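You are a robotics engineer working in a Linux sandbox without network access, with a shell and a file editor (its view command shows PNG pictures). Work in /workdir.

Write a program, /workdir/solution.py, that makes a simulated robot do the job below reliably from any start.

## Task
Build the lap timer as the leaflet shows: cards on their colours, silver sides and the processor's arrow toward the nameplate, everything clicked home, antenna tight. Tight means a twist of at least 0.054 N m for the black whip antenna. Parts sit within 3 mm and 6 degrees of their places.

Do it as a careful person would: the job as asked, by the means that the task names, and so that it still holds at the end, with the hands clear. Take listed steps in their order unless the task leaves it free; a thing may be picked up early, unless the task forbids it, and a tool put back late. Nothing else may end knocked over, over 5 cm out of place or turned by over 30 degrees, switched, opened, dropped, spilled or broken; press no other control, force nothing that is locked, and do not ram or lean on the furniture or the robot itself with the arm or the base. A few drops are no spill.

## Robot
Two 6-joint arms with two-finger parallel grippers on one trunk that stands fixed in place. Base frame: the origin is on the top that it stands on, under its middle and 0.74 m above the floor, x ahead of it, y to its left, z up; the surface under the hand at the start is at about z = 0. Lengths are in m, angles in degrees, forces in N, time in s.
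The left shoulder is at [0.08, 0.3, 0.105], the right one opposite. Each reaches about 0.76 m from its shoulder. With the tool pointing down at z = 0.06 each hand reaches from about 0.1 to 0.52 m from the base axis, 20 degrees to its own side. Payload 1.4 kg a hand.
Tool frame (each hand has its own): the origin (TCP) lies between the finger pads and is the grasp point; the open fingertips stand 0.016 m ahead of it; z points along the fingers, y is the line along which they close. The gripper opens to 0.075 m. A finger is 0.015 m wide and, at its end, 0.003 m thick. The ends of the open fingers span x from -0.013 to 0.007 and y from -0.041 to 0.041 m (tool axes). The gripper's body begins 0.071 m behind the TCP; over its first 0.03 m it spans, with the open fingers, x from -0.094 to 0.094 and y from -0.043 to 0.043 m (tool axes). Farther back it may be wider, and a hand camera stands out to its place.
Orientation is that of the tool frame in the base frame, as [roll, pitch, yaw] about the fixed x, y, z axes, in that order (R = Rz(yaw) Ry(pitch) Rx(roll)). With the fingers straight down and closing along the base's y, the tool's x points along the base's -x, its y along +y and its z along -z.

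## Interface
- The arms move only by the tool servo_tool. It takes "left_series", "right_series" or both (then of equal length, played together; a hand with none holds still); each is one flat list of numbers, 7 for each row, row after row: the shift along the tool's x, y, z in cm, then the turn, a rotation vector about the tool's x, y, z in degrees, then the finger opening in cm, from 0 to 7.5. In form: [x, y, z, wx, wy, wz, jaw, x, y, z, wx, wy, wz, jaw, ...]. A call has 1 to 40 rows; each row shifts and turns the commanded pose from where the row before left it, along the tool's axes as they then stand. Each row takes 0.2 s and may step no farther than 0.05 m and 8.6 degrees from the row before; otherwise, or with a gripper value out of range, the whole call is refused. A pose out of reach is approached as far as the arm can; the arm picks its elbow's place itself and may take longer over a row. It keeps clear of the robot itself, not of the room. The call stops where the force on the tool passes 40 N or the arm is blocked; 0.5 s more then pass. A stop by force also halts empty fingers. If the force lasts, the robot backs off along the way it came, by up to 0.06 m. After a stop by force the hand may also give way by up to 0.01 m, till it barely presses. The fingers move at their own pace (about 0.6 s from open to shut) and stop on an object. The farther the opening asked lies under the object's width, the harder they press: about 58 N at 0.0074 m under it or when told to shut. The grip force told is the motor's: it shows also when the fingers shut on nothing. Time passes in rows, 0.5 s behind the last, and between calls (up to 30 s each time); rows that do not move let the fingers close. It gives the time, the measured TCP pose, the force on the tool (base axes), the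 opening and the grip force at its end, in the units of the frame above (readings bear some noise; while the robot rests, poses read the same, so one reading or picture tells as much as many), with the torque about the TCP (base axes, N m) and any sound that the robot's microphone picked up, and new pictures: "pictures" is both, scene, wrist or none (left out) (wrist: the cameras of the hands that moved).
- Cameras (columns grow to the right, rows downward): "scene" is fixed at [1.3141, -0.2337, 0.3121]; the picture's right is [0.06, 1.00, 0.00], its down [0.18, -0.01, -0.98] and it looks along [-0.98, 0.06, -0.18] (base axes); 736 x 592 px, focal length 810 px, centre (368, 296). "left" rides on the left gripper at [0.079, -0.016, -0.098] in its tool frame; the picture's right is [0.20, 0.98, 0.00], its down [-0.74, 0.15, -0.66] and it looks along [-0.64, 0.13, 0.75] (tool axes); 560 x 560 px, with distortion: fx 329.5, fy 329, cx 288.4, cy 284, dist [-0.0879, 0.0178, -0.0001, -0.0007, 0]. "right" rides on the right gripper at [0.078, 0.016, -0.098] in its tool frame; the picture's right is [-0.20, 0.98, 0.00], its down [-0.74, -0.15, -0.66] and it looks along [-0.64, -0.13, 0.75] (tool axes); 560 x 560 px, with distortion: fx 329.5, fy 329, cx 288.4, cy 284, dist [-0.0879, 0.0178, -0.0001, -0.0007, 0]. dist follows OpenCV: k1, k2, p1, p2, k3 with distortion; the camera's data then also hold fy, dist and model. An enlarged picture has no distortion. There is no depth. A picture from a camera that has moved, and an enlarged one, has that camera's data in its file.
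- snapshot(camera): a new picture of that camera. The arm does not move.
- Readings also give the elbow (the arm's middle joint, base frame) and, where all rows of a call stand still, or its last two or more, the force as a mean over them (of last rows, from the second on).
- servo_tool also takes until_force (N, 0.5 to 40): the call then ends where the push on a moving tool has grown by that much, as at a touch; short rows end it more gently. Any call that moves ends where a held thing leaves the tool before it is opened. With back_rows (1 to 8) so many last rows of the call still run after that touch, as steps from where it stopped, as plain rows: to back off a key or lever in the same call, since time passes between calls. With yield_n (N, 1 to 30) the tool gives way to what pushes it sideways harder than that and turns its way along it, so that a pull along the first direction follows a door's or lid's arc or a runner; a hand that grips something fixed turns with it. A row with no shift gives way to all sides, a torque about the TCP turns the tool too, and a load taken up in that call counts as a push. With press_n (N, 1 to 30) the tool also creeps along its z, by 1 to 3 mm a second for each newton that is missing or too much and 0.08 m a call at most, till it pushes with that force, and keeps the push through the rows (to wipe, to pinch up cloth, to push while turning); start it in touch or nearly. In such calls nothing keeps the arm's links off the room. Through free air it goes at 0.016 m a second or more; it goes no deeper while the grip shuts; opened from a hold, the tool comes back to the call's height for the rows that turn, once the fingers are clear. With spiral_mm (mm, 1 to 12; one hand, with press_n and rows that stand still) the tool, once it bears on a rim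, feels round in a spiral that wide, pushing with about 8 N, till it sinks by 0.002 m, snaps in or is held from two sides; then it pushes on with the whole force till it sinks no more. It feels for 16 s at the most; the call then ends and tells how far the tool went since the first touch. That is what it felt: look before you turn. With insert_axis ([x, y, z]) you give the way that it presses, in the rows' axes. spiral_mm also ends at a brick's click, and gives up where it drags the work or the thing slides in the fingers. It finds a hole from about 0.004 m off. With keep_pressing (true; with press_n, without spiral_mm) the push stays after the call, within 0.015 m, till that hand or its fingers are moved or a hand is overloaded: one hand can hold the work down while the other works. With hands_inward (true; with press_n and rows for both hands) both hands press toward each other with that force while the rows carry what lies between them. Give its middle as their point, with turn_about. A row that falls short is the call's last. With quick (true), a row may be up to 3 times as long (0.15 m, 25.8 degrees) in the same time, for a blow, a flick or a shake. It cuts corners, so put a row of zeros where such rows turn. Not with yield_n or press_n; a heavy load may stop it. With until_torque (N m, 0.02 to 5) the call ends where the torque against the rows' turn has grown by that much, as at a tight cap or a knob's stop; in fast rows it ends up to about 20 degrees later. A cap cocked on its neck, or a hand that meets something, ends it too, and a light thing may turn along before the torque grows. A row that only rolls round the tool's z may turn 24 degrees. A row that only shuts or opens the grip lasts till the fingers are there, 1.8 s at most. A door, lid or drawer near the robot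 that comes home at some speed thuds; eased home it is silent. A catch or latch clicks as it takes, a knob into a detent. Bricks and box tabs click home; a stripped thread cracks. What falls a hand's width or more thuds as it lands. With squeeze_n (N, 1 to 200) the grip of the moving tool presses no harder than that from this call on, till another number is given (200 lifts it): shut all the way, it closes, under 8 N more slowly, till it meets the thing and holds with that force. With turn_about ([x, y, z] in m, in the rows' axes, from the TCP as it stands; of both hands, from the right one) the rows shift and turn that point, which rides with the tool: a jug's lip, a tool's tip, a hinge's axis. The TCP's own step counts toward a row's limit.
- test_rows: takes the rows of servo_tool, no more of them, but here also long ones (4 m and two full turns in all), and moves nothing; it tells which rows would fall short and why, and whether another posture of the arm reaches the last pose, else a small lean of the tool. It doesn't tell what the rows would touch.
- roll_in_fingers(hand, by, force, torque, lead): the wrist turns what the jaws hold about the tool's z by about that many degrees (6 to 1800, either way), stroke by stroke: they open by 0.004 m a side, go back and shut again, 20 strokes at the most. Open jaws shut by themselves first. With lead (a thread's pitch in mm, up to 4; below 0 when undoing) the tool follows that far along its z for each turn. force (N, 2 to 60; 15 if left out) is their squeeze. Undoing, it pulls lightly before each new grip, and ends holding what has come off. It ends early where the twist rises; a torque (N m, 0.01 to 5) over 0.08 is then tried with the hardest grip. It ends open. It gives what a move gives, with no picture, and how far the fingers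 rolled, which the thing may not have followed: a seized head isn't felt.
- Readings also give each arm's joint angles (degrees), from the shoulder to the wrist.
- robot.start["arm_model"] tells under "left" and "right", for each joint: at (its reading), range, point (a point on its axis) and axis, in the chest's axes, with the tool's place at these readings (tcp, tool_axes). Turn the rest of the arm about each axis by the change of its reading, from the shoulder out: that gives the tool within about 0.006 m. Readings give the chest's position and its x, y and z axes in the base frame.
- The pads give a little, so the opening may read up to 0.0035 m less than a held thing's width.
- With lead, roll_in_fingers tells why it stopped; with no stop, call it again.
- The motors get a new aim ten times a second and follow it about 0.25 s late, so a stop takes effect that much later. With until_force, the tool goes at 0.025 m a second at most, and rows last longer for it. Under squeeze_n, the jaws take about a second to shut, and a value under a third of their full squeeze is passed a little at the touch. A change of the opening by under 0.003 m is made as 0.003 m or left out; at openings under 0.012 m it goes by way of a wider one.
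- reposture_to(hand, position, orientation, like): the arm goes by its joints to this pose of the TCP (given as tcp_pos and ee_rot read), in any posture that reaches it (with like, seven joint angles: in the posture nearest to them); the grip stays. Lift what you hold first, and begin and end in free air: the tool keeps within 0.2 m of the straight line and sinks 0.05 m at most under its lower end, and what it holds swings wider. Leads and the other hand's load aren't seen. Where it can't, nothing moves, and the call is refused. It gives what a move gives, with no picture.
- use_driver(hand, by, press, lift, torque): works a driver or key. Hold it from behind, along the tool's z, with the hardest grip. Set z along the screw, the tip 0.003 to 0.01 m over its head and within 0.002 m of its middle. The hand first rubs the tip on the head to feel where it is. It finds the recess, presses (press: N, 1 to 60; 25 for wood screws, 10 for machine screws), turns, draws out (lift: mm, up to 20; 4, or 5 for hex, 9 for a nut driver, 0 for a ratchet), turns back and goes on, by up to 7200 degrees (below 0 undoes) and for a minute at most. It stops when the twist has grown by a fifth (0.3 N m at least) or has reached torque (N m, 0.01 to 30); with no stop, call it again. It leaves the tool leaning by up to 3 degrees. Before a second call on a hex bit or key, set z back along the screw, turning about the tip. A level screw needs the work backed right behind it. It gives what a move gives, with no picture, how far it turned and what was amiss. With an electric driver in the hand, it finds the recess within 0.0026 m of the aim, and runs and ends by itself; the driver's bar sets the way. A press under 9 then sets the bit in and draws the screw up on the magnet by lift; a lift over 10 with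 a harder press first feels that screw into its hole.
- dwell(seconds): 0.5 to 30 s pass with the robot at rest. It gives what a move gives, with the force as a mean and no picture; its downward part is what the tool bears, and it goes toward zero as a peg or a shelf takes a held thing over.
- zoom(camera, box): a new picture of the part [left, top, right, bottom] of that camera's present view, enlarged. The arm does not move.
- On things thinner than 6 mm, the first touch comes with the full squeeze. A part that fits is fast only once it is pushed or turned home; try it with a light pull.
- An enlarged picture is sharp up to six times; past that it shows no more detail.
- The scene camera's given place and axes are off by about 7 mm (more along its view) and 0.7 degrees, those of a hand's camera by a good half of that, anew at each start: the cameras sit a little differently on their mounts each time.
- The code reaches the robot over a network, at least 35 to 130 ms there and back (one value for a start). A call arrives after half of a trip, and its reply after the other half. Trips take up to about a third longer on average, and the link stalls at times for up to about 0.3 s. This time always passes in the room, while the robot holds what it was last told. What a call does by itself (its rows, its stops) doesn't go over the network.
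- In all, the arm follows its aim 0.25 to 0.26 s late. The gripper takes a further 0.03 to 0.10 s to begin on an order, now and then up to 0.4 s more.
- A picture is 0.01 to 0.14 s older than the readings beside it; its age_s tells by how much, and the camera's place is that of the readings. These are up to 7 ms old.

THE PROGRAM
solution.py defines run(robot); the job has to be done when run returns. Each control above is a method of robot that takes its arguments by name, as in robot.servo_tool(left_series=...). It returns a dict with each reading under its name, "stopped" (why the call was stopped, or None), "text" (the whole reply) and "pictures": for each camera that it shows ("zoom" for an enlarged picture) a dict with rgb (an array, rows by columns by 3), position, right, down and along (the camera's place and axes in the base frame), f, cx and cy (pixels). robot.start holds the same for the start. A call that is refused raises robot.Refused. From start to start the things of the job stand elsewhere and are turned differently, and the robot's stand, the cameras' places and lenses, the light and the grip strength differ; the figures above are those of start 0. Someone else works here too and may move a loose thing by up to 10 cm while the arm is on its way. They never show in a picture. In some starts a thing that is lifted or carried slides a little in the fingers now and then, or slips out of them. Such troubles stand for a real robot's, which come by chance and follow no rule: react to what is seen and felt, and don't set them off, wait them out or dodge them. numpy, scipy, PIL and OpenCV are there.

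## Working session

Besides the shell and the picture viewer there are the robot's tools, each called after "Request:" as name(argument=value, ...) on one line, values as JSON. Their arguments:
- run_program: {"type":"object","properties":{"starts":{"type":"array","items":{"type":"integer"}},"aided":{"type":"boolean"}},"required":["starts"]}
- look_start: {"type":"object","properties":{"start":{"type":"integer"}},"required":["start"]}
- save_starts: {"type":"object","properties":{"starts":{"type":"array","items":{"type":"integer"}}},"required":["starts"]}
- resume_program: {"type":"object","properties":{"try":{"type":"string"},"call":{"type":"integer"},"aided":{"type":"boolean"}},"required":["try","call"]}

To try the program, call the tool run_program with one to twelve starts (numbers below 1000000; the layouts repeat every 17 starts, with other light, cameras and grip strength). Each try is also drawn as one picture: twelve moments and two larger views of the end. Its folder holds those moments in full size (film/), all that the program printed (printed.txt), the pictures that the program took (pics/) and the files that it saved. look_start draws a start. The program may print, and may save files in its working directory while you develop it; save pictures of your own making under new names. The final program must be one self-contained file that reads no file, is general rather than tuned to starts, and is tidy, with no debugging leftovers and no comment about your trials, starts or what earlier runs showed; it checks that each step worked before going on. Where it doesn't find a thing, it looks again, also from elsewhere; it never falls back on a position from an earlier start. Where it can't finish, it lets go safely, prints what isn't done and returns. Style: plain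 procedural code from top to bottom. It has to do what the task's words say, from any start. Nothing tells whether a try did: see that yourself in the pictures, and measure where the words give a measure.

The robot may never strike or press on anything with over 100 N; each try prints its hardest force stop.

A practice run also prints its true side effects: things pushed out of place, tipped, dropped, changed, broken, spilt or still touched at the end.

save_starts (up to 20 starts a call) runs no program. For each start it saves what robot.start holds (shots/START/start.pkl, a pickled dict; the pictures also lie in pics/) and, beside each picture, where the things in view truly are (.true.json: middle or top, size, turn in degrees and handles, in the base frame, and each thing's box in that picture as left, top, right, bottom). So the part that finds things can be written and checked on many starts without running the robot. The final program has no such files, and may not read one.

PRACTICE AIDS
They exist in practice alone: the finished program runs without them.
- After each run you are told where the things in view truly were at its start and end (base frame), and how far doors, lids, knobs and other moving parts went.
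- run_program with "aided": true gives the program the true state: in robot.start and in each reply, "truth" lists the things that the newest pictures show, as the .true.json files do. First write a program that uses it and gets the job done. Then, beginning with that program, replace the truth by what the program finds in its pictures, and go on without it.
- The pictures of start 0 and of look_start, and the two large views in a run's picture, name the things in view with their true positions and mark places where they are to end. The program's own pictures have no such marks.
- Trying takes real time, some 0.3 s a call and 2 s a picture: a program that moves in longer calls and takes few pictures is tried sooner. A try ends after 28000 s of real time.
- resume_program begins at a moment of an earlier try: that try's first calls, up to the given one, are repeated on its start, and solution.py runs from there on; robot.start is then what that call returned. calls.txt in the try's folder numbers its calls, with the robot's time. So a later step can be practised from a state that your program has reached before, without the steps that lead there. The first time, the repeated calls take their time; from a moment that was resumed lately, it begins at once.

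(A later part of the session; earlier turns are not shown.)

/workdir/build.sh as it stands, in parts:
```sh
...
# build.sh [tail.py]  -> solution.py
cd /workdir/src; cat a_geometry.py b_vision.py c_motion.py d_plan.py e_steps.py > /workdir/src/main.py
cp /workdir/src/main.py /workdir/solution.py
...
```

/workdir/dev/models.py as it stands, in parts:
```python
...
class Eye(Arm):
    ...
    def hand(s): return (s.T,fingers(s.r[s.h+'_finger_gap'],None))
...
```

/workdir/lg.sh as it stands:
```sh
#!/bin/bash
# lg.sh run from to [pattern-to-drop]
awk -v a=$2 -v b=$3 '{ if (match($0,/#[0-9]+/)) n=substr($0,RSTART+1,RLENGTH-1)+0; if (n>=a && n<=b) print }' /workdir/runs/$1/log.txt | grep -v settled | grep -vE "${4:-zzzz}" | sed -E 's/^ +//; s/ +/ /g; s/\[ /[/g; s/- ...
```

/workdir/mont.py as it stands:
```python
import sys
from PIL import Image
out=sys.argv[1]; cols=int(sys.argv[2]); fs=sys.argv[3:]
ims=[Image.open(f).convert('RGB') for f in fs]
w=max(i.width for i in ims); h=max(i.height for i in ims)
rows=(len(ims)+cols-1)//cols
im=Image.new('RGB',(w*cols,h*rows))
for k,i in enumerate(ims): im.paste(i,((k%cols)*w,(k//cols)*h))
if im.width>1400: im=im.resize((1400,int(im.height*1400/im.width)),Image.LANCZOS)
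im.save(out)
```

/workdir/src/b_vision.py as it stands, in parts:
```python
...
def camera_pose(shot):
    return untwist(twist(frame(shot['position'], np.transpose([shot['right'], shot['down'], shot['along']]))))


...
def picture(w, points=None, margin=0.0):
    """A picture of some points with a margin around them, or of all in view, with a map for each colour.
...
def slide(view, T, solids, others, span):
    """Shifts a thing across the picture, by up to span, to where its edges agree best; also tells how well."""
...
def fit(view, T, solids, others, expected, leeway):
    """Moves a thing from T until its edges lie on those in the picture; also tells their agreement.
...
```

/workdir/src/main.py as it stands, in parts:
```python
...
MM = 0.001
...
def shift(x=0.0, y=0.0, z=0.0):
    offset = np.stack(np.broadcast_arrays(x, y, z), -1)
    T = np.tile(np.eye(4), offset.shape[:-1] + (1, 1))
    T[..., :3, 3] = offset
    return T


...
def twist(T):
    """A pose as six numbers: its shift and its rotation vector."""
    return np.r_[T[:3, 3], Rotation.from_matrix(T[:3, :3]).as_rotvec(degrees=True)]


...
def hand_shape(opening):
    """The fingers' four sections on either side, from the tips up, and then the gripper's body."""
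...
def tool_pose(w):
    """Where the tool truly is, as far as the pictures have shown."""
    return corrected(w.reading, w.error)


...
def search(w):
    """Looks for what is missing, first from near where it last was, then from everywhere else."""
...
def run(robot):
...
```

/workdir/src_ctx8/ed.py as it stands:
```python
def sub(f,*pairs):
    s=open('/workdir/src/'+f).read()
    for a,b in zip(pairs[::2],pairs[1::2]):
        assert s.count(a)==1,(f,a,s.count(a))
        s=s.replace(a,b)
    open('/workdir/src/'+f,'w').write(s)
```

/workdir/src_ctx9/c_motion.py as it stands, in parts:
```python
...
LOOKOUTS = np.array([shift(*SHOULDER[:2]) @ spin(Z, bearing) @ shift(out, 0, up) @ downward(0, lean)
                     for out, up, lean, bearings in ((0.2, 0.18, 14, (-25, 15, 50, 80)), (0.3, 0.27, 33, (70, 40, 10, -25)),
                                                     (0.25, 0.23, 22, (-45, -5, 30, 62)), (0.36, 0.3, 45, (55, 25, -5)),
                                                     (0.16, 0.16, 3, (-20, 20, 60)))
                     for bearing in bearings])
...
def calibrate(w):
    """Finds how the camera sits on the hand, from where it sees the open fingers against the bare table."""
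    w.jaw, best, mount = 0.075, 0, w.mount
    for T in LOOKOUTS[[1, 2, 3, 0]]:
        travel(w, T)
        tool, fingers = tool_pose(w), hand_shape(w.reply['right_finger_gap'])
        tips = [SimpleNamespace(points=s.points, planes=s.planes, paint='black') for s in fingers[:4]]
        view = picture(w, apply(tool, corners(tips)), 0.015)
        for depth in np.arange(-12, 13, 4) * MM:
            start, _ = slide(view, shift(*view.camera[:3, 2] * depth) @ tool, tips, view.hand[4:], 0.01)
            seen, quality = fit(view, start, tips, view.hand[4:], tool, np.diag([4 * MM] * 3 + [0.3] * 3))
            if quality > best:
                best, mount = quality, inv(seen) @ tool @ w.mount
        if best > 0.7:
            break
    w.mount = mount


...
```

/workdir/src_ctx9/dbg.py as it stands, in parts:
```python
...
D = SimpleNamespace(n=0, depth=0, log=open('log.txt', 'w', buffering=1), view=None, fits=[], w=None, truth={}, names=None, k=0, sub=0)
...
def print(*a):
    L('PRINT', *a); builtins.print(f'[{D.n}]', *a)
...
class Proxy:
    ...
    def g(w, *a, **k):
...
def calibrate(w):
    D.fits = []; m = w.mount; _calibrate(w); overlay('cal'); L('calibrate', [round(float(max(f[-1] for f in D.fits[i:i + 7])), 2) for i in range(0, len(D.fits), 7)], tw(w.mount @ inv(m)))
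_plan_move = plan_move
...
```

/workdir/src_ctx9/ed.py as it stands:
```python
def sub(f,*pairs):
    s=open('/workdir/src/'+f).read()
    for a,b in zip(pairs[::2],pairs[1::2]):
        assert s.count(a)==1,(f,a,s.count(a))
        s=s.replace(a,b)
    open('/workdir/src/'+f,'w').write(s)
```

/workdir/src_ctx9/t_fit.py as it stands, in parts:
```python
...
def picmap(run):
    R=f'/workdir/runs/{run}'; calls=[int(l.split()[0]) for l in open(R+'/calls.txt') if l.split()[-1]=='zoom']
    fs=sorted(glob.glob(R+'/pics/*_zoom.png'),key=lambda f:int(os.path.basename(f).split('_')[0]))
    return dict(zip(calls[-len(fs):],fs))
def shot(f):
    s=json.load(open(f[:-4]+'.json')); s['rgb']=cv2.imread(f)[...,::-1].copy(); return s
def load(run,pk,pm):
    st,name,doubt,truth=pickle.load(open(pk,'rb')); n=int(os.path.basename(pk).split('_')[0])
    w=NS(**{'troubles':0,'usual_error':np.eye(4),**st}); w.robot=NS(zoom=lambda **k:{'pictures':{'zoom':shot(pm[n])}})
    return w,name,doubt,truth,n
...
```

View /workdir/pics/m.png

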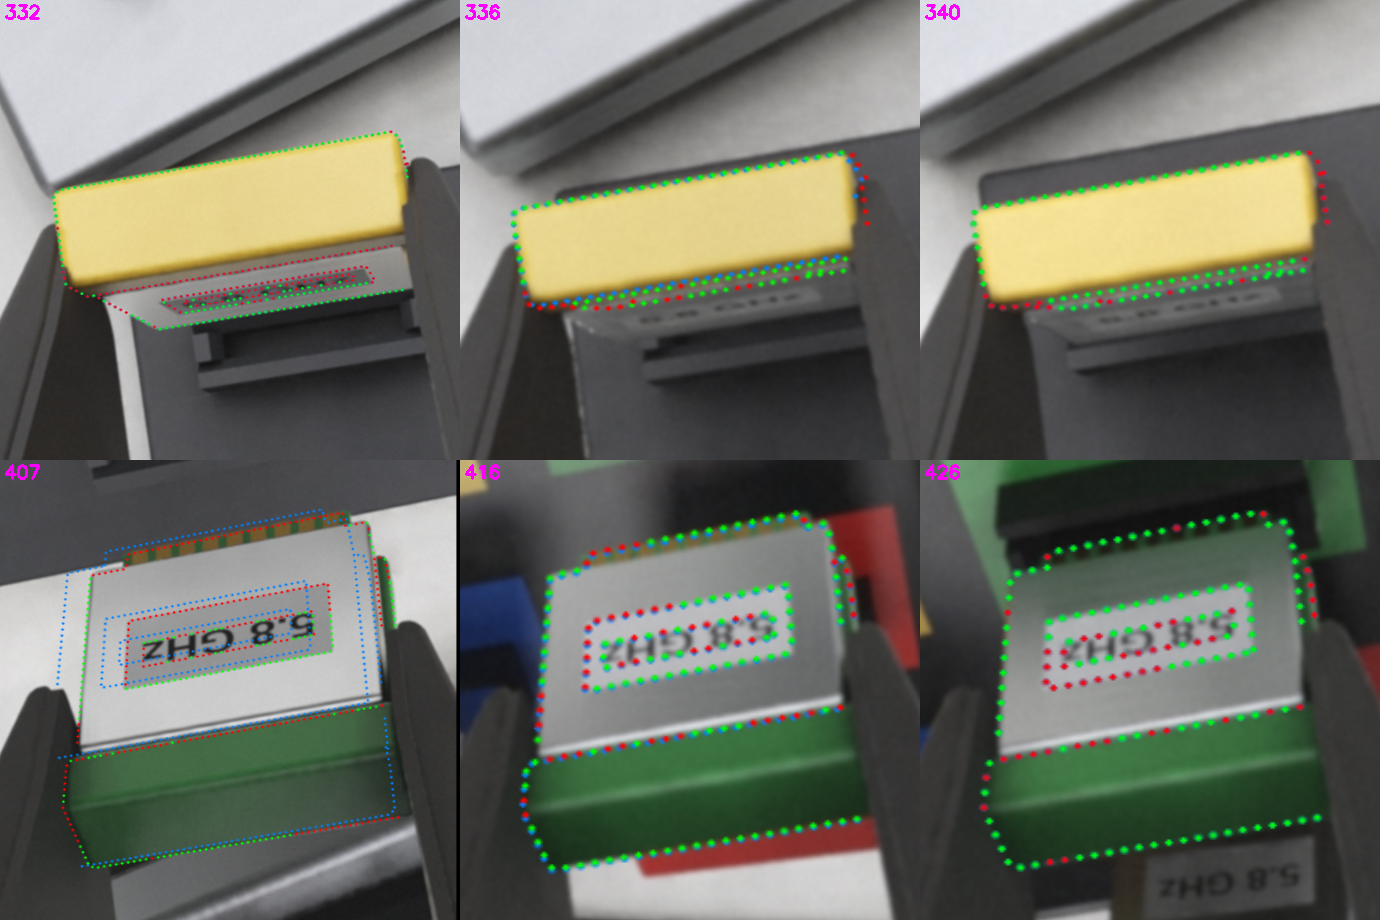

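```bash
cd /workdir/runs; python3 /workdir/mont.py /workdir/pics/m.png 3 035_start80/v00*cal* 035_start71/v00*cal* 035_start74/v00*cal* 035_start93/v00*cal* 035_start73/v00*cal* 035_start98/v00*cal*; head -20 035_start80/log.txt | cut -c1-150; ls 035_start80/pics | head
```

```text
>travel (253,-248,180 h-165 s166) 
  #1 t2 8r [133.4  65.1 -69.6  -1.2 -16.7 -14.9] j75  -> (253,-249,181 h-165 s166) g75.0 F[ 3.1 -0.3  2.8] Mz0.07 sl10  
  #2 t3 2r [ 0.2  0.8  0.8  0.2 -0.1 -0. ] j75  -> (253,-248,180 h-165 s166) g75.0 F[ 0.9 -0.7  2. ] Mz0.04 sl10  
>travel (189,-147,180 h-130 s166) 
  #4 t5 6r [  5.9 121.6  -1.   -8.2  -0.1 -33.9] j75  -> (188,-146,178 h-130 s166) g75.0 F[ 0.6 -1.4  2.7] Mz0.11 sl11  
  #5 t6 2r [-0.6 -0.8 -2.4 -0.4 -0.  -0.1] j75  -> (188,-145,179 h-130 s166) g75.0 F[ 0.5 -0.2 -0.9] Mz-0.02 sl11  
>travel (95,-103,180 h-100 s166) 
  #7 t8 5r [  5.8 103.9  -2.1  -7.6   0.1 -29.2] j75  -> (95,-104,180 h-100 s166) g75.0 F[-0.7  1.2 -0.9] Mz-0.09 sl10  
  #8 t9 2r [-1.2  0.6 -0.2  0.3 -0.4  0.1] j75  -> (95,-103,180 h-100 s166) g75.0 F[-0.2 -0.4 -0.7] Mz0.00 sl10  
>travel (241,-385,180 h155 s166) 
  #10 t13 18r [  17.4 -364.9   -5.6   25.6   -0.2  102.1] j75  -> (240,-383,181 h155 s166) g75.0 F[ 0.   1.5 -1.3] Mz-0.05 sl10  
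  #11 t14 2r [-1.4 -1.   1.2  0.1  0.2 -0.3] j75  -> (241,-384,180 h155 s166) g75.0 F[-0.4  0.6 -1.2] Mz0.00 sl10  
calibrate [0.25, 0.25, 0.31, 0.31] [ 0.6  4.8  2.2 -0.  -0.   0. ]
>survey  
  >travel (241,-385,180 h155 s166) 
    #13 t16 2r [-0.7 -0.  -0.4 -0.  -0.1 -0.3] j0  -> (242,-384,180 h155 s166) g0.0 F[-1.3  0.5 -1.4] Mz-0.02 sl10  
  #15 find base q 0.11 0.16 0.08 0.12 
  #16 find card stand q 0.06 0.10 0.08 0.02 
  #17 find parts stand q 0.06 0.07 0.10 0.04 
  #18 find leaflet q 0.00 0.11 0.09 0.04 
000_left.json
000_left.png
000_right.json
000_right.png
000_scene.json
000_scene.png
003_zoom.json
003_zoom.png
007_zoom.json
007_zoom.png
```

View /workdir/pics/m.png

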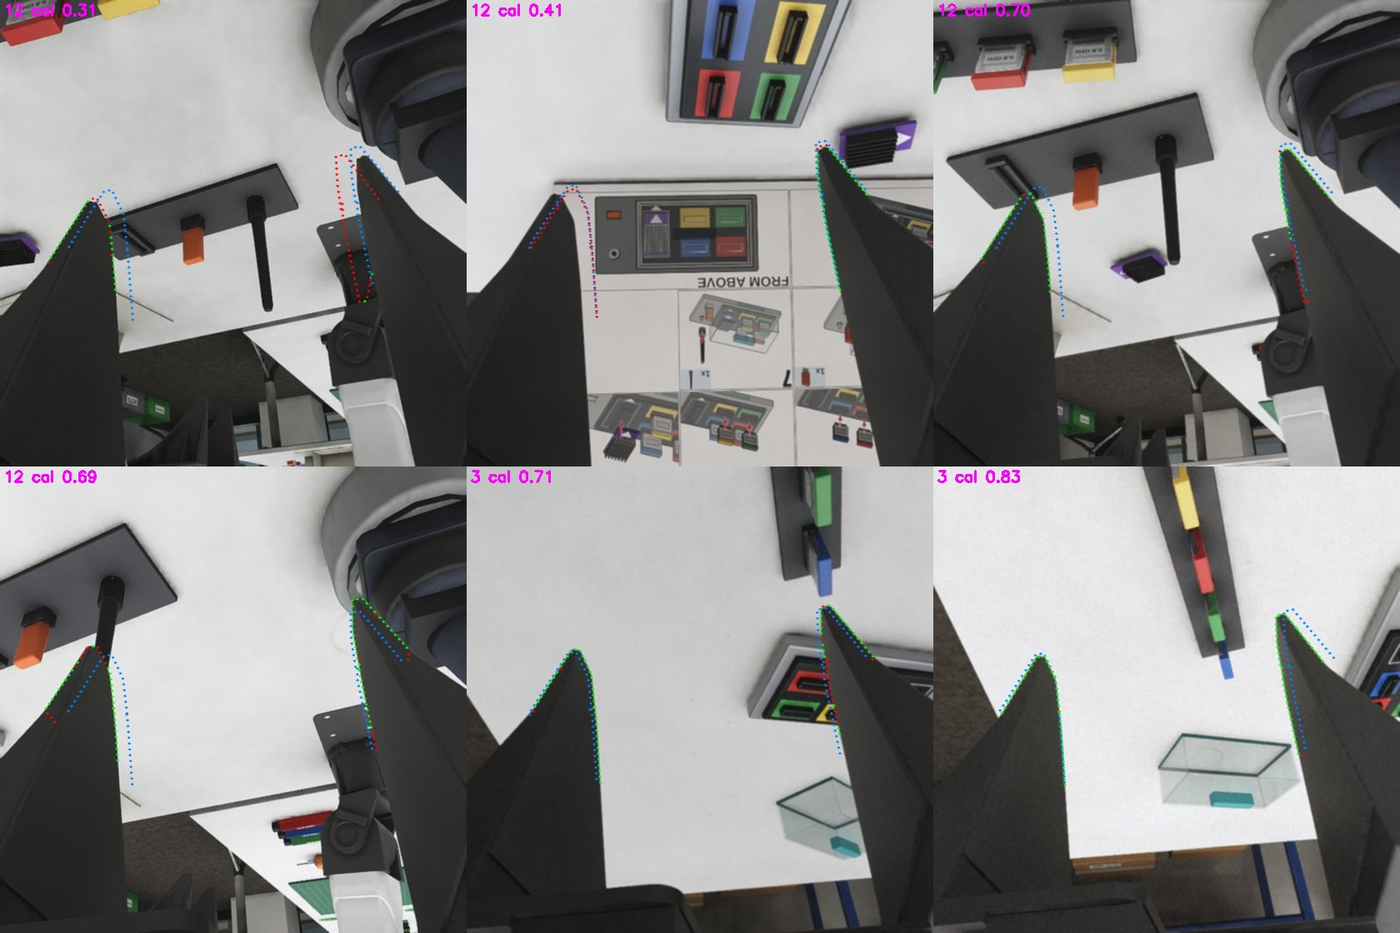

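```bash
cd /workdir/src; cat t_cal.py; cat /workdir/runs/035_start80/pics/003_zoom.json | head -30 | tr -d '\n '; echo; ls /workdir/shots | wc -l; ls /workdir/shots | tr '\n' ' '
```

```text
import sys,glob,pickle,os,re,t_fit as t, main as m, numpy as np, cv2
from numpy.linalg import inv
from types import SimpleNamespace as NS
from multiprocessing import Pool
def job(run):
    pm=t.picmap(run); pk=sorted(glob.glob(f'/workdir/runs/{run}/st/*.pkl'))[0]; log=open(f'/workdir/runs/{run}/log.txt').read()
    k=len(re.search(r'^calibrate (\[.*?\]|\S+)',log,re.M).group(1).split(',')); out=[]
    for n in sorted(pm)[:k]:
        w,*_=t.load(run,pk,pm); w.robot.zoom=lambda **a:{'pictures':{'zoom':t.shot(pm[n])}}
        w.mount=inv(w.first_reading)@m.camera_pose(w.lens); w.reply['right_finger_gap']=0.075; w.error=np.eye(4)
        view=m.picture(w); tool=m.tool_pose(w)
        tips=[NS(points=s.points,planes=s.planes,paint='black') for s in m.hand_shape(0.075)[:4]]
        res=[]
        for d in (-8,-4,0,4,8):
            st,_=m.slide(view,m.shift(*view.camera[:3,2]*d*1e-3)@tool,tips,view.hand[4:],0.01)
            seen,q=m.fit(view,st,tips,view.hand[4:],tool,np.diag([4e-3]*3+[0.3]*3)); res.append((q,m.twist(inv(seen)@tool)[:3]*1000))
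        b=max(res,key=lambda r:r[0]); out.append(f"{res[2][0]:.2f}>{b[0]:.2f}{b[1]}")
    return run[2:]+' '+' '.join(out)
if __name__=='__main__':
    print('\n'.join(Pool(2).map(job,[os.path.basename(r) for a in sys.argv[1:] for r in sorted(glob.glob('/workdir/runs/'+a))])))
{"position":[0.1529,-0.2589,0.2573],"right":[-0.0663,0.9964,0.0536],"down":[0.5823,-0.0049,0.8129],"along":[0.8102,0.0851,-0.5799],"f":526.7,"cx":274.9,"cy":274.6,"age_s":0.028}
17
0 1 10 11 12 13 14 15 16 2 3 4 5 6 7 8 9 
```

```bash
cd /workdir/src; cat > t_cal.py <<'E'
import sys,glob,pickle,os,re,t_fit as t, main as m, numpy as np, cv2
from numpy.linalg import inv
from types import SimpleNamespace as NS
def job(run):
    pm=t.picmap(run); pk=sorted(glob.glob(f'/workdir/runs/{run}/st/*.pkl'))[0]; log=open(f'/workdir/runs/{run}/log.txt').read()
    k=len(re.search(r'^calibrate (\[.*?\]|\S+)',log,re.M).group(1).split(',')); out=[]
    for n in sorted(pm)[:k]:
        w,*_=t.load(run,pk,pm); w.robot.zoom=lambda **a:{'pictures':{'zoom':t.shot(pm[n])}}
        w.mount=inv(w.first_reading)@m.camera_pose(w.lens); w.reply['right_finger_gap']=0.075; w.error=np.eye(4)
        view=m.picture(w); tool=m.tool_pose(w)
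        tips=[NS(points=s.points,planes=s.planes,paint='black') for s in m.hand_shape(0.075)[:4]]
        res=[]
        for d in range(-24,25,3):
            st,_=m.slide(view,m.shift(*view.camera[:3,2]*d*1e-3)@tool,tips,view.hand[4:],0.012)
            seen,q=m.fit(view,st,tips,view.hand[4:],st,np.diag([4e-3]*3+[0.3]*3)); res.append((q,m.twist(inv(view.camera)@seen@inv(tool)@view.camera)[:3]*1000,d))
        b=max(res,key=lambda r:r[0]); out.append(f"{b[0]:.2f}{b[1]} n{sum(r[0]>b[0]-0.05 for r in res)}")
    return run[2:]+' '+' '.join(out)
for a in sys.argv[1:]:
    for r in sorted(glob.glob('/workdir/runs/'+a)): print(job(os.path.basename(r)))
E
export OMP_NUM_THREADS=1; (timeout 500 python3 t_cal.py '035*' > /tmp/p1.txt & timeout 500 python3 t_cal.py '034*' '032*' > /tmp/p2.txt; wait); cat /tmp/p1.txt /tmp/p2.txt
```

```text
5_start115 0.84[ 0.6  4.2 -0.9] n5
5_start68 0.75[ 0.6  2.4 -8.2] n5
5_start70 0.83[ 0.8  1.6 -4.9] n5
5_start71 0.83[-2.4  2.7 -9.4] n5 0.67[-2.4  2.6 -9.2] n5 0.64[-2.4  2.8 -9.4] n4 0.79[-2.4  2.7 -9.4] n5
5_start72 0.83[2.9 1.5 2. ] n6
5_start73 0.72[ 0.5 -1.4 -0.3] n4
5_start74 0.64[-2.5  2.7 -5.1] n4 0.59[-2.4  2.5 -4.7] n4 0.70[-2.5  2.6 -5. ] n4 0.54[-2.5  2.4 -4.8] n3
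5_start79 0.77[-2.2 -1.7 -7.9] n4
5_start80 0.66[ -1.5   4.9 -10.6] n5 0.64[ -1.5   4.9 -10.6] n4 0.69[ -1.5   4.9 -10.6] n4 0.38[ -4.3   6.2 -20.5] n5
5_start84 0.83[ 1.5  1.6 -5. ] n4
5_start93 0.73[-1.8 -1.7 -8.8] n4 0.67[-1.9 -2.  -8.5] n3 0.72[-1.9 -1.4 -8.6] n5 0.50[-1.8 -2.1 -8.3] n4
5_start98 0.84[-1.   0.3  5.2] n5
4_start60 0.77[-3.   0.2  0.7] n5
4_start61 0.78[ 2.3 -0.7 -9.1] n4
4_start62 0.77[-0.3 -0.1  4.1] n5
4_start64 0.85[ 0.3  3.6 -1.2] n6
4_start66 0.72[ 4.5 -1.6 -3.2] n5
4_start69 0.81[-0.2  0.1  7.1] n5
4_start75 0.85[ 1.5  1.9 -2.8] n5
4_start76 0.79[ 4.7  0.4 -2.3] n5
4_start77 0.78[-1.3  1.3  7. ] n5
4_start78 0.79[ 0.4 -4.  -2.1] n5
4_start81 0.82[-3.1 -0.2 -1.4] n5
4_start83 0.76[4.7 1.7 1.6] n4
2_start51 0.65[-3.1  2.4  8.4] n4 0.60[-3.2  2.8  7.8] n4 0.60[-3.1  2.2  8.7] n5 0.46[-3.1  2.2  8.7] n2
2_start52 0.76[-0.9  3.2  0.7] n5
2_start53 0.81[3.3 0.9 1.3] n5
2_start54 0.76[ 2.9 -0.1  6.1] n5
2_start55 0.81[ 3.   1.1 -0.9] n5
2_start56 0.75[-0.6  1.2 -3.5] n4
2_start57 0.62[ 2.9  2.5 -5.6] n2 0.67[ 3.   2.9 -6. ] n4 0.80[ 2.8  2.9 -6. ] n4 0.48[ -3.    6.9 -25.1] n4
2_start58 0.78[ 0.2 -1.3 -2.8] n5
2_start59 0.75[-1.   0.4  6.2] n5
2_start62 0.80[-0.3 -0.   4. ] n5
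2_start63 0.70[ 2.2 -2.1  1.6] n5 0.62[ 2.1 -1.9  1.6] n4 0.70[ 2.1 -1.8  1.2] n2 0.47[ 2.1 -2.3  2. ] n3
2_start67 0.79[-3.7  0.6  0.5] n4
```

```bash
cd /workdir/src; PYTHONPATH=. python3 - <<'E'
from ed import sub
sub('c_motion.py','''        for depth in np.arange(-12, 13, 4) * MM:
            start, _ = slide(view, shift(*view.camera[:3, 2] * depth) @ tool, tips, view.hand[4:], 0.01)
            seen, quality = fit(view, start, tips, view.hand[4:], tool, np.diag([4 * MM] * 3 + [0.3] * 3))
''','''        for depth in np.arange(-21, 22, 3) * MM:
            start, _ = slide(view, shift(*view.camera[:3, 2] * depth) @ tool, tips, view.hand[4:], 0.012)
            seen, quality = fit(view, start, tips, view.hand[4:], start, np.diag([4 * MM] * 3 + [0.3] * 3))
''','for T in LOOKOUTS[[1, 2, 3, 0]]:','for T in LOOKOUTS[[1, 2, 3, 5, 0]]:','''        if best > 0.7:
''','''        if best > 0.68:
''')
sub('dbg.py','D.fits[i:i + 7])), 2) for i in range(0, len(D.fits), 7)','D.fits[i:i + 15])), 2) for i in range(0, len(D.fits), 15)')
E
cd ..; ./lg.sh 035_start71 390 404 | cut -c1-200; echo; ./lg.sh 035_start98 312 330 | cut -c1-200
```

```text
#390 look antenna d1 dr0.18 q 0.83 OK [0.1 0.1 0.1 0 0 0 ] | err [10.6 -0.5 1.1] yaw -91.8 tilt 0.6/0
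#391 t453 1r [0 0 0 0 0 0] j0 -> (316,170,70 h-91 s135) g6.2 F[-0.9 -2 0.7] Mz0.00 sl49 
>lift antenna 
#392 t455 6r [-11.2 1.2 -11.3 0 0 0 ] j0 -> (316,170,81 h-91 s135) g6.0 F[-0.2 0 -2 ] Mz0.02 sl47 
#393 t456 3r [-10.5 1.2 -10.7 0 0 0 ] j0 -> (316,170,95 h-92 s136) g6.0 F[-1.2 -2 -1.7] Mz-0.01 sl44 
#394 look antenna d2 dr0.27 q 0.48 0.80 0.81 0.56 OK [1 1.5 -1.6 -0.4 0.2 0 ] | inbase est [-103 -327.3 83.8] true [-94.2 -326.5 83 ] yaw 89.3/-179.0 tilt 1.0/2
>plan_move antenna 
grasp [8.3 -1.5 61.7] lean 44 z[-7 0.1 -7.2] w10 -> base (81,24,20 h0 s0)
>put antenna 
>travel (151,-164,138 h-177 s136) 
#395 t458 5r [-15.6 33.8 -70.1 1.5 -3.2 -1.9] j0 -> (289,129,163 h-89 s132) g5.9 F[6.9 6.6 3 ] Mz0.06 sl49 
#396 t464 28r [194.4 -55.8 -150.8 43.3 -7.3 83.8] j0 -> (135,-181,171 h169 s137) g5.9 F[1.4 0.9 0.6] Mz0.01 sl2 
#397 t466 4r [13.3 2.8 21 11.5 0.5 -8.3] j0 -> (142,-180,147 h179 s139) g5.9 F[-2.7 0.2 2.3] Mz-0.08 sl1 
#398 t467 2r [2.2 6.1 -2.4 -1.1 0.3 -0.7] j0 -> (137,-175,144 h-179 s139) g5.9 F[-0.1 -2.5 -3.3] Mz-0.06 sl1 
#399 look base d5 dr1.00 q 0.82 OK [-11.9 2.9 -7.5 0.6 0.8 1.5] | err [6.2 -2.8 -0.1] yaw 1.0 tilt 0.0/0
#400 look antenna d2 dr0.15 q 0.62 0.63 0.61 0.56 0.64 0.51 0.62 0.19 0.32 0.19 0.21 OK [0.2 0.1 0.9 0 -0.2 0 ] | inbase est [92.6 20 136.8] true [92.2 20.2 136 ] yaw -1.3/89.0 tilt 1.3/2
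#401 t470 6r [12 -2.7 30 -1.2 -1.1 -0.9] j0 -> (147,-175,116 h-178 s139) g5.7 F[1.1 0.7 1.2] Mz0.03 sl12 
PRINT antenna: the fingers have lost their hold
>back_off 
>let_go 
#402 t470 1r [0 0 0 0 0 0] j20 -> (147,-176,115 h-178 s139) g19.7 F[0 0.3 1.7] Mz-0.02 sl12 
#403 t472 4r [-0.6 -1.4 -17.8 0.4 -0.3 0 ] j20 -> (137,-178,128 h-178 s138) g19.7 F[0.6 -1.5 -1.5] Mz0.04 sl5 
#404 t473 3r [-8.7 -1 -20.5 -0.7 -1 0.9] j20 -> (132,-178,140 h-179 s138) g19.7 F[1.5 -1.2 -2.6] Mz0.04 sl0 
>search @404
>travel (140,-161,160 h-120 s177) 

#312 look cover d1 dr0.54 q 0.76 OK [0 -0.1 0.1 -0.2 -0.1 0.1] | err [2.6 2.5 0 ] yaw 0.3 tilt 0.0/0
#313 t374 2r [2.9 -0.5 0.2 -0.1 0.2 -0.6] j71 -> (654,-128,73 h164 s126) g71.1 F[-8.3 -3.6 -0.8] Mz0.02 sl29 
#314 look cover d1 dr0.35 q 0.79 OK [0.6 0.5 -0.2 0.1 0 0.1] | err [2.6 2.6 0 ] yaw 0.4 tilt 0.0/0
#315 t375 2r [2.3 -1.1 -1.8 0.1 0.6 -0.2] j71 -> (652,-129,73 h164 s126) g71.1 F[2.1 1 1.1] Mz0.00 sl29 
#316 look cover d1 dr0.22 q 0.80 OK [0.3 0.2 0.1 0 0 0 ] | err [2.5 2.7 0 ] yaw 0.4 tilt 0.0/0
#317 t377 1r [0 0 0 0 0 0] j0 -> (652,-128,73 h164 s126) g55.4 F[3.5 1 0.8] Mz0.05 sl30 
>lift cover 
#318 t378 5r [-12.9 -0.3 -9.4 0 0 0 ] j0 -> (647,-131,76 h166 s128) g55.4 F[-13.2 -5.9 -3.5] Mz0.00 sl26 
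#319 t380 3r [-11.8 -0.6 -9.2 0 0 0 ] j0 -> (644,-131,87 h167 s129) g55.4 F[-1.9 -1.7 -2.2] Mz0.00 sl24 
#320 look cover d2 dr0.29 q 0.75 0.75 0.75 0.68 OK [-0.2 1.6 -0.6 0 0 -0.1] | inbase est [-333.3 134.7 48.7] true [-329.6 129.5 48 ] yaw -128.0/-127.0 tilt 3.3/3
>plan_move cover 
grasp [0.3 6.1 68.8] lean 53 z[0 -8 -6] w55 -> table (565,-219,0 h54 s0)
>put cover 
>travel (560,-215,99 h144 s127) 
#321 t382 4r [-48.2 -2.4 -37.6 -2.2 -4.6 3.1] j0 -> (647,-131,156 h160 s123) g0.0 F[-0.5 0.1 0.1] Mz-0.01 sl23 stopped in row 4 (right hand): the held thing left the tool; the commanded pose
PRINT cover: the fingers have lost their hold
>back_off 
>search @321
>travel (386,-148,300 h-155 s135) 
#322 t385 8r [42.2 -10.2 -288.7 -29.7 11.6 -29.1] j0 -> (393,-153,307 h-155 s135) g0.0 F[4.2 1.9 4.8] Mz-0.08 sl23 
#323 t386 2r [1.2 3.1 -0.2 -0.2 0.2 -0.6] j0 -> (391,-150,306 h-154 s135) g0.0 F[1.5 1.3 2.6] Mz0.01 sl24 
#324 look leaflet d4 dr1.00 q 0.66 0.67 OK [-1 0.6 -3.1 -0.2 0 -0.4] | err [-7.7 1.7 -0.5] yaw 1.9 tilt 0.0/0
#326 find cover q 0.85 0.43 0.57 0.36 FOUND (652,-132,0 h77 s0) | err [3 4.9 0 ] yaw 0.9 tilt 0.0/0
>move_part ('cover', True) @326
>plan_move cover 
grasp [0 7.1 69.1] lean 45 z[0 -7.1 -7.1] w55 -> table (549,-232,0 h37 s0)
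>grip cover 
>travel (614,-123,101 h167 s135) 
#327 t390 9r [-20.3 -6.9 304.5 26.7 0.2 27.4] j71 -> (616,-125,99 h169 s135) g71.1 F[-8.2 -2.5 -2.2] Mz0.05 sl25 
#328 t391 2r [-3.6 -0.5 -0.5 0.2 -0.3 1 ] j71 -> (618,-124,105 h167 s134) g71.1 F[-0.2 -0.8 -1 ] Mz0.07 sl24 
#329 look cover d5 dr1.00 q 0.82 OK [-2.9 3.3 2.7 -0.4 0 -0.3] | err [1.3 4.1 0 ] yaw 0.7 tilt 0.0/0
#330 t392 3r [3.7 -3.3 20.8 0.3 -0.1 -0.1] j71 -> (628,-132,92 h167 s134) g71.1 F[-1.3 0.2 0.1] Mz-0.01 sl24 
```

```bash
cd /workdir; ./lg.sh 035_start115 76 97 | cut -c1-170; echo;  ./lg.sh 035_start70 58 76 | cut -c1-170
```

```text
#76 t71 1r [0 0 0 0 0 0] j0 -> (510,-98,41 h-84 s151) g29.4 F[2.8 1.2 0.8] Mz0.16 sl21 
#77 t72 4r [-15.8 -3.8 8.7 0.2 0 0.3] j0 -> (510,-94,41 h-85 s154) g29.4 F[-4 -3.9 0.5] Mz0.11 sl20 
#78 t74 6r [-29.7 -5 15.6 0.1 -2.4 -0.7] j0 -> (514,-72,41 h-86 s154) g29.4 F[-2.3 -5.6 0.4] Mz0.23 sl19 
#79 t76 6r [-28.6 -0.1 15.2 -0.5 -2.7 -1.2] j0 -> (514,-44,42 h-84 s152) g29.4 F[-0.5 -4.6 -1.7] Mz0.11 sl19 
#80 t78 6r [2.2 8.4 -0.8 6.8 -0.6 13 ] j0 -> (511,-31,42 h-96 s148) g29.4 F[3.4 -1.6 1.5] Mz0.12 sl35 
#81 t80 7r [19.7 8.1 -10.8 8 3.3 15.3] j0 -> (500,-33,42 h-112 s147) g29.8 F[6.4 2.5 0.3] Mz0.25 sl47 
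#82 t82 7r [20.1 0.7 -10.8 8.9 3.2 14.4] j0 -> (485,-46,42 h-129 s150) g29.8 F[4.1 2.3 0.7] Mz0.27 sl52 
#83 t83 6r [8.6 -0.5 -2.6 8.8 0.1 12.9] j0 -> (475,-50,42 h-144 s150) g29.8 F[-4.1 -1.3 -0.5] Mz0.33 sl55 
#84 t85 6r [4.1 2.9 0.1 8.1 -0.3 13.4] j0 -> (469,-51,43 h-159 s150) g30.4 F[1.4 0.9 1 ] Mz0.39 sl54 
#85 t87 4r [-15.9 -5.9 12.8 0 -0.6 0.3] j0 -> (471,-51,42 h-159 s152) g30.4 F[-6 -0.4 2.5] Mz0.18 sl50 
#86 t88 6r [-10 3.4 8.5 7.2 -2.8 13 ] j0 -> (479,-49,43 h-173 s150) g30.4 F[-5.9 -1.4 5.6] Mz0.27 sl49 
#87 t90 6r [4.2 11.1 1 7.4 -1.1 13.6] j0 -> (483,-44,43 h170 s148) g30.1 F[-6.2 -3.6 5.4] Mz0.27 sl42 
#88 t92 6r [14.5 10.4 -4.3 6.4 0.9 12.3] j0 -> (497,-45,45 h151 s143) g0.0 F[0.2 -0.6 0 ] Mz0.02 sl35 stopped in row 6 (right hand): the held thing left the tool; the com
PRINT red card: the fingers have lost their hold
>back_off 
>let_go 
#89 t93 1r [0 0 0 0 0 0] j14 -> (499,-41,47 h150 s142) g14.1 F[2.4 0.9 1 ] Mz0.02 sl35 
#90 t94 4r [-0.5 -0.1 -18 0 0 0 ] j14 -> (487,-38,55 h151 s143) g14.1 F[0.2 0.9 -1 ] Mz0.02 sl32 
#91 t96 3r [-7.5 0 -21.6 0 0 0 ] j14 -> (480,-36,75 h152 s143) g14.1 F[0.1 0.4 -1.1] Mz-0.01 sl27 
>bring_base @91
>plan_slide 
slide 20 (532,-36,0 h61 s0) (232,-96,0 h1 s0)
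>slide_base 
>grip base 
>travel (497,-60,85 h-119 s164) 
#92 t98 2r [-30.2 1.7 -39.3 -4.4 -2.3 3.3] j26 -> (480,-35,128 h147 s141) g25.9 F[-4.4 -4.1 -3.7] Mz0.01 sl27 
#93 t102 16r [9.4 -34 44.7 -28.6 16.4 -87.3] j26 -> (498,-57,87 h-118 s164) g25.9 F[-10.2 -5.1 -3.3] Mz-0.09 sl10 
#94 t103 2r [2.2 -1.7 2.4 -0.2 0.3 0 ] j26 -> (500,-58,86 h-118 s164) g25.9 F[1.7 -0.3 0.3] Mz-0.03 sl10 
#95 look base d5 dr1.00 q 0.04 0.05 0.05 0.05 0.04 0.04 0.04 FAIL [0 0 0 0 0 0] | err [32.9 -18.9 -0.1] yaw -44.8 tilt 0.0/0
#96 look base d15 dr1.00 q 0.04 0.06 0.05 0.05 0.07 0.06 0.06 FAIL [0 0 0 0 0 0] | err [32.9 -18.9 -0.1] yaw -44.8 tilt 0.0/0
PRINT red card: the base is not where it was
>back_off 
>let_go 
#97 t105 1r [0 0 0 0 0 0] j26 -> (500,-58,86 h-118 s164) g25.9 F[1.1 0.4 -0.1] Mz-0.01 sl10 

#58 t50 1r [0 0 0 0 0 0] j0 -> (537,-162,41 h177 s164) g29.5 F[-0.5 0.6 0.8] Mz-0.03 sl24 
#59 t52 6r [6.5 -2.7 -1.1 -4 0 -14.6] j0 -> (533,-165,41 h-170 s164) g29.6 F[2.6 3.6 3 ] Mz-0.40 sl26 
#60 t54 7r [8.5 -5.9 -1 -4.5 0.1 -17.3] j0 -> (528,-172,41 h-153 s164) g29.8 F[0.5 1.5 0.6] Mz-0.43 sl28 
#61 t56 6r [8.4 -6.3 -0.5 -3.8 0.4 -14.6] j0 -> (526,-180,40 h-137 s164) g30.2 F[-1.8 2 0.6] Mz-0.41 sl28 
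#62 t58 6r [8.2 -5.5 -0.3 -3.9 0.6 -14.1] j0 -> (525,-189,40 h-122 s164) g30.5 F[-1.8 2.1 1.5] Mz-0.41 sl25 
#63 t59 4r [11.5 16 -1.3 -0.2 0.3 0.3] j0 -> (520,-189,41 h-121 s162) g30.5 F[5.9 1.7 3.6] Mz-0.25 sl31 
#64 t61 6r [19.4 29 -3.8 -1.8 2.4 1.3] j0 -> (500,-191,41 h-121 s163) g30.4 F[6.3 0.9 1.4] Mz-0.11 sl34 
#65 t62 6r [16.7 29.7 -3.1 -2.4 1.8 1.8] j0 -> (474,-194,42 h-122 s164) g30.5 F[7.1 -0.1 0.6] Mz-0.03 sl35 
#66 t64 6r [7.6 3.5 1.3 -5.4 0 -13.4] j0 -> (462,-199,41 h-109 s166) g30.2 F[5.3 1.4 1.7] Mz-0.26 sl30 
#67 t66 7r [5 -11.1 1.8 -4.1 -1 -16 ] j0 -> (465,-216,41 h-94 s167) g0.0 F[-0.2 0.1 0 ] Mz0.01 sl24 stopped in row 6 (right hand): the held thing left the tool; the comma
PRINT red card: the fingers have lost their hold
>back_off 
>let_go 
#68 t67 1r [0 0 0 0 0 0] j14 -> (462,-215,40 h-94 s167) g14.0 F[-0.2 -1.1 0.3] Mz0.01 sl23 
#69 t69 4r [0.1 0 -18 0 0 0 ] j14 -> (459,-218,53 h-94 s167) g14.0 F[-0.1 -0.1 -0.1] Mz-0.02 sl20 
#70 t70 3r [-2.6 0.5 -23.7 0 0 0 ] j14 -> (460,-221,76 h-94 s167) g14.0 F[0.7 0.8 -0.8] Mz-0.07 sl15 
>bring_base @70
>plan_slide 
slide 12 (488,-186,0 h-3 s0) (388,-246,0 h87 s0)
>slide_base 
>grip base 
>travel (465,-166,85 h177 s178) 
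#71 t72 2r [-9.6 -0.4 -39.5 5.6 -1.7 -1.3] j26 -> (462,-221,118 h-93 s165) g26.0 F[2.3 -0.4 0 ] Mz0.01 sl14 
#72 t76 16r [-26.4 36 36.7 7.8 10.1 90.2] j26 -> (467,-177,91 h177 s178) g26.0 F[-12 -3.8 -3.2] Mz0.04 sl4 
#73 t76 2r [0.2 0.8 5.7 0.5 0.3 0.2] j26 -> (467,-176,85 h176 s178) g26.0 F[3.6 2 2.2] Mz0.02 sl5 
#74 look base d5 dr1.00 q 0.04 0.05 0.05 0.05 0.05 0.04 0.05 FAIL [0 0 0 0 0 0] | err [1.2 10.6 -0.1] yaw 40.9 tilt 0.0/0
#75 look base d15 dr1.00 q 0.07 0.07 0.07 0.06 0.05 0.05 0.07 FAIL [0 0 0 0 0 0] | err [1.2 10.6 -0.1] yaw 40.9 tilt 0.0/0
PRINT red card: the base is not where it was
>back_off 
>let_go 
#76 t78 1r [0 0 0 0 0 0] j26 -> (467,-176,85 h176 s178) g26.0 F[0.9 -0.1 1.2] Mz0.01 sl5 
```

```bash
cd /workdir/runs; python3 - <<'E'
import re,glob,numpy as np
for f in sorted(glob.glob('03[245]_*/log.txt')):
    L=open(f).read().split('\n'); i=0
    while i<len(L):
        if '>slide_base' in L[i]:
            j=i+1; G=[]; M=[]; rot=0; res=''; shut=False; lean=0
            while j<len(L) and (L[j].startswith('    ') or L[j].startswith('PRINT')):
                l=L[j]
                m=re.search(r'#(\d+) t\d+ (\d+)r \[(.*?)\] j0 .*s(\d+)\) g([\d.]+) .*Mz(\S+)',l)
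                if m:
                    v=np.array(m[3].split(),float); G.append(float(m[5])); M.append(abs(float(m[6]))); rot+=np.linalg.norm(v[3:])*(np.linalg.norm(v[3:])>8); lean=180-int(m[4]); n=m[1]
                m=re.search(r'look base d15 .* (OK|FAIL) (\[.*?\])',l)
                if m and G: res=m[1]+re.sub(' +',' ',m[2])
                if l.startswith('PRINT'): res+=l[-25:]; break
                j+=1
            if len(G)>2: print(f[2:-8],n,f'lean{lean} g{G[0]} max{max(G)} M{max(M)} rot{rot:.0f} n{len(G)}',res)
            i=j
        else: i+=1
E
```

```text
2_start51 85 lean3 g9.4 max9.5 M0.36 rot60 n19 OK[ 5.3 -1.1 -1.3 -0.7 0.1 0.6]
2_start52 70 lean24 g9.3 max9.3 M0.19 rot0 n12 OK[ 4.4 -0.6 2.1 0.2 0.2 0.5]
2_start53 73 lean14 g29.5 max30.5 M0.45 rot93 n10 gers have lost their hold
2_start53 108 lean8 g29.5 max29.5 M0.23 rot60 n12 OK[-0.6 1.8 -1.6 -0. -0.7 0.1]
2_start54 66 lean3 g13.8 max13.8 M0.4 rot33 n6 OK[ 1.1 -0.5 -0.1 -0.3 0.3 0.4]
2_start55 74 lean16 g29.5 max29.7 M0.34 rot59 n16 OK[-1.8 -1.5 0.3 -0.1 -0.5 0.4]
2_start56 79 lean5 g9.3 max9.6 M0.24 rot73 n23 OK[ 2.5 0.8 -2. -0.9 0.4 0.2]
2_start57 78 lean1 g9.4 max9.6 M0.28 rot43 n13 OK[-4. 0.6 -1.7 -0.5 -0. -0.1]
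2_start58 123 lean56 g9.2 max9.2 M0.44 rot27 n26 OK[ 1.5 -0.5 -4.5 -0.2 0.9 0.7]
2_start58 144 lean5 g13.6 max13.6 M0.16 rot0 n7 OK[ 1.8 0.1 -0.1 0.2 0.1 -0.2]
2_start59 144 lean26 g9.2 max9.2 M0.41 rot109 n28 OK[-19.2 6.7 -17.5 0.6 2.8 -0.6]
2_start63 77 lean19 g29.4 max29.7 M0.17 rot0 n14 OK[ 0.1 0.8 -1.1 0.5 -0.1 0.6]
2_start67 70 lean2 g29.4 max29.7 M0.19 rot32 n13 OK[ 0. 1.5 -0.4 -0.2 0.3 0.4]
4_start60 75 lean42 g29.5 max30.2 M0.37 rot117 n12 OK[-6.9 5.1 -4.1 -0.5 0.6 10. ]
4_start60 104 lean8 g9.4 max9.5 M0.35 rot29 n13 OK[ 5.4 -0.7 -1.9 -0.4 0.3 -0.1]
4_start61 136 lean22 g29.5 max30.2 M0.43 rot154 n29 OK[-1.3 -3.8 -0.5 -0.5 0.6 -0.2]
4_start61 157 lean2 g13.8 max13.9 M0.43 rot29 n9 OK[ 1.1 -1.6 0.4 0.4 0.5 0.1]
4_start64 78 lean22 g9.3 max9.3 M0.29 rot14 n16 OK[-0.3 -0.4 -2.8 0.3 -0.2 0.2]
4_start66 83 lean4 g13.7 max14.0 M0.22 rot0 n9 OK[ 0.5 -1.3 -0.3 0. 0.4 -0.1]
4_start69 74 lean24 g9.4 max9.4 M0.13 rot0 n12 OK[ 3.2 -0.1 0.2 0.2 0.2 -0. ]
4_start75 114 lean57 g9.1 max9.3 M0.37 rot13 n29 OK[ 0.4 -0.4 -8.7 -0.4 1.2 -0.4]
4_start76 142 lean31 g9.2 max9.4 M0.35 rot103 n29 OK[-3.2 -0.8 -6.5 0.8 2.6 -1.1]
4_start77 83 lean21 g9.3 max9.3 M0.38 rot91 n20 OK[ 3.9 -0.9 -0.5 0.6 0.8 -0.1]
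4_start78 122 lean23 g29.4 max30.1 M0.32 rot152 n31 OK[-1.9 -3.3 -0.7 -0.5 0.8 -0.6]
4_start78 148 lean2 g13.8 max13.8 M0.31 rot29 n8 OK[ 0.7 -0.7 0.1 0.2 0.3 -0.1]
4_start81 80 lean23 g9.2 max9.5 M0.28 rot15 n16 OK[-1. -1.4 -3. -0.1 -0.4 -0.5]
4_start81 97 lean3 g13.9 max13.9 M0.48 rot16 n5 OK[-0.1 3. 0.5 -0.5 0.3 -1. ]
4_start83 72 lean4 g9.2 max9.6 M0.14 rot0 n11 OK[ 3.2 0.5 -1.1 -0.6 0.3 0.5]
5_start115 88 lean37 g29.4 max30.4 M0.39 rot125 n13 gers have lost their hold
5_start115 135 lean26 g9.3 max9.3 M0.45 rot108 n23 OK[ 8.3 -1.8 3.6 0.3 -0.3 0. ]
5_start68 80 lean3 g9.3 max9.3 M0.15 rot0 n12 OK[ 4.6 0. -1.5 -0.1 0. 0.3]
5_start70 67 lean13 g29.5 max30.5 M0.43 rot94 n10 gers have lost their hold
5_start70 116 lean7 g48.6 max48.7 M0.3 rot58 n14 OK[-1.6 -1.2 -1.4 -0.7 -0.3 -0.3]
5_start72 69 lean28 g29.5 max30.6 M0.43 rot112 n12 FAIL[-0. 0. 0. -0. 0. 0.] base is not where it was
5_start72 109 lean5 g9.5 max9.5 M0.45 rot33 n16 OK[ 4.1 -1. -1.3 -0.1 0.4 0.1]
5_start73 74 lean3 g9.4 max9.4 M0.19 rot31 n16 OK[ 1.7 0.8 -1.9 -0.6 0.4 0.1]
5_start73 596 lean4 g55.4 max55.4 M0.13 rot0 n8 OK[ 1.1 1.7 1.3 0.4 0.2 -0.1]
5_start74 80 lean7 g48.6 max49.0 M0.44 rot108 n17 OK[ 0.4 -0.5 0.7 -0.2 -0.1 -1.2]
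5_start80 121 lean38 g9.2 max9.2 M0.14 rot0 n13 OK[ 3.1 -1.2 6.1 0.7 0.5 -0.5]
5_start84 75 lean3 g29.4 max29.7 M0.24 rot32 n13 OK[ 1.4 0. 0.3 -0.2 0.2 0. ]
5_start93 150 lean21 g9.2 max9.2 M0.39 rot90 n28 OK[ -6.2 -0.4 -11.8 0.9 2.1 -1.3]
5_start98 78 lean22 g9.4 max9.5 M0.28 rot14 n16 OK[ 1.5 0.1 -2.8 0.5 -0.3 -0.1]
```

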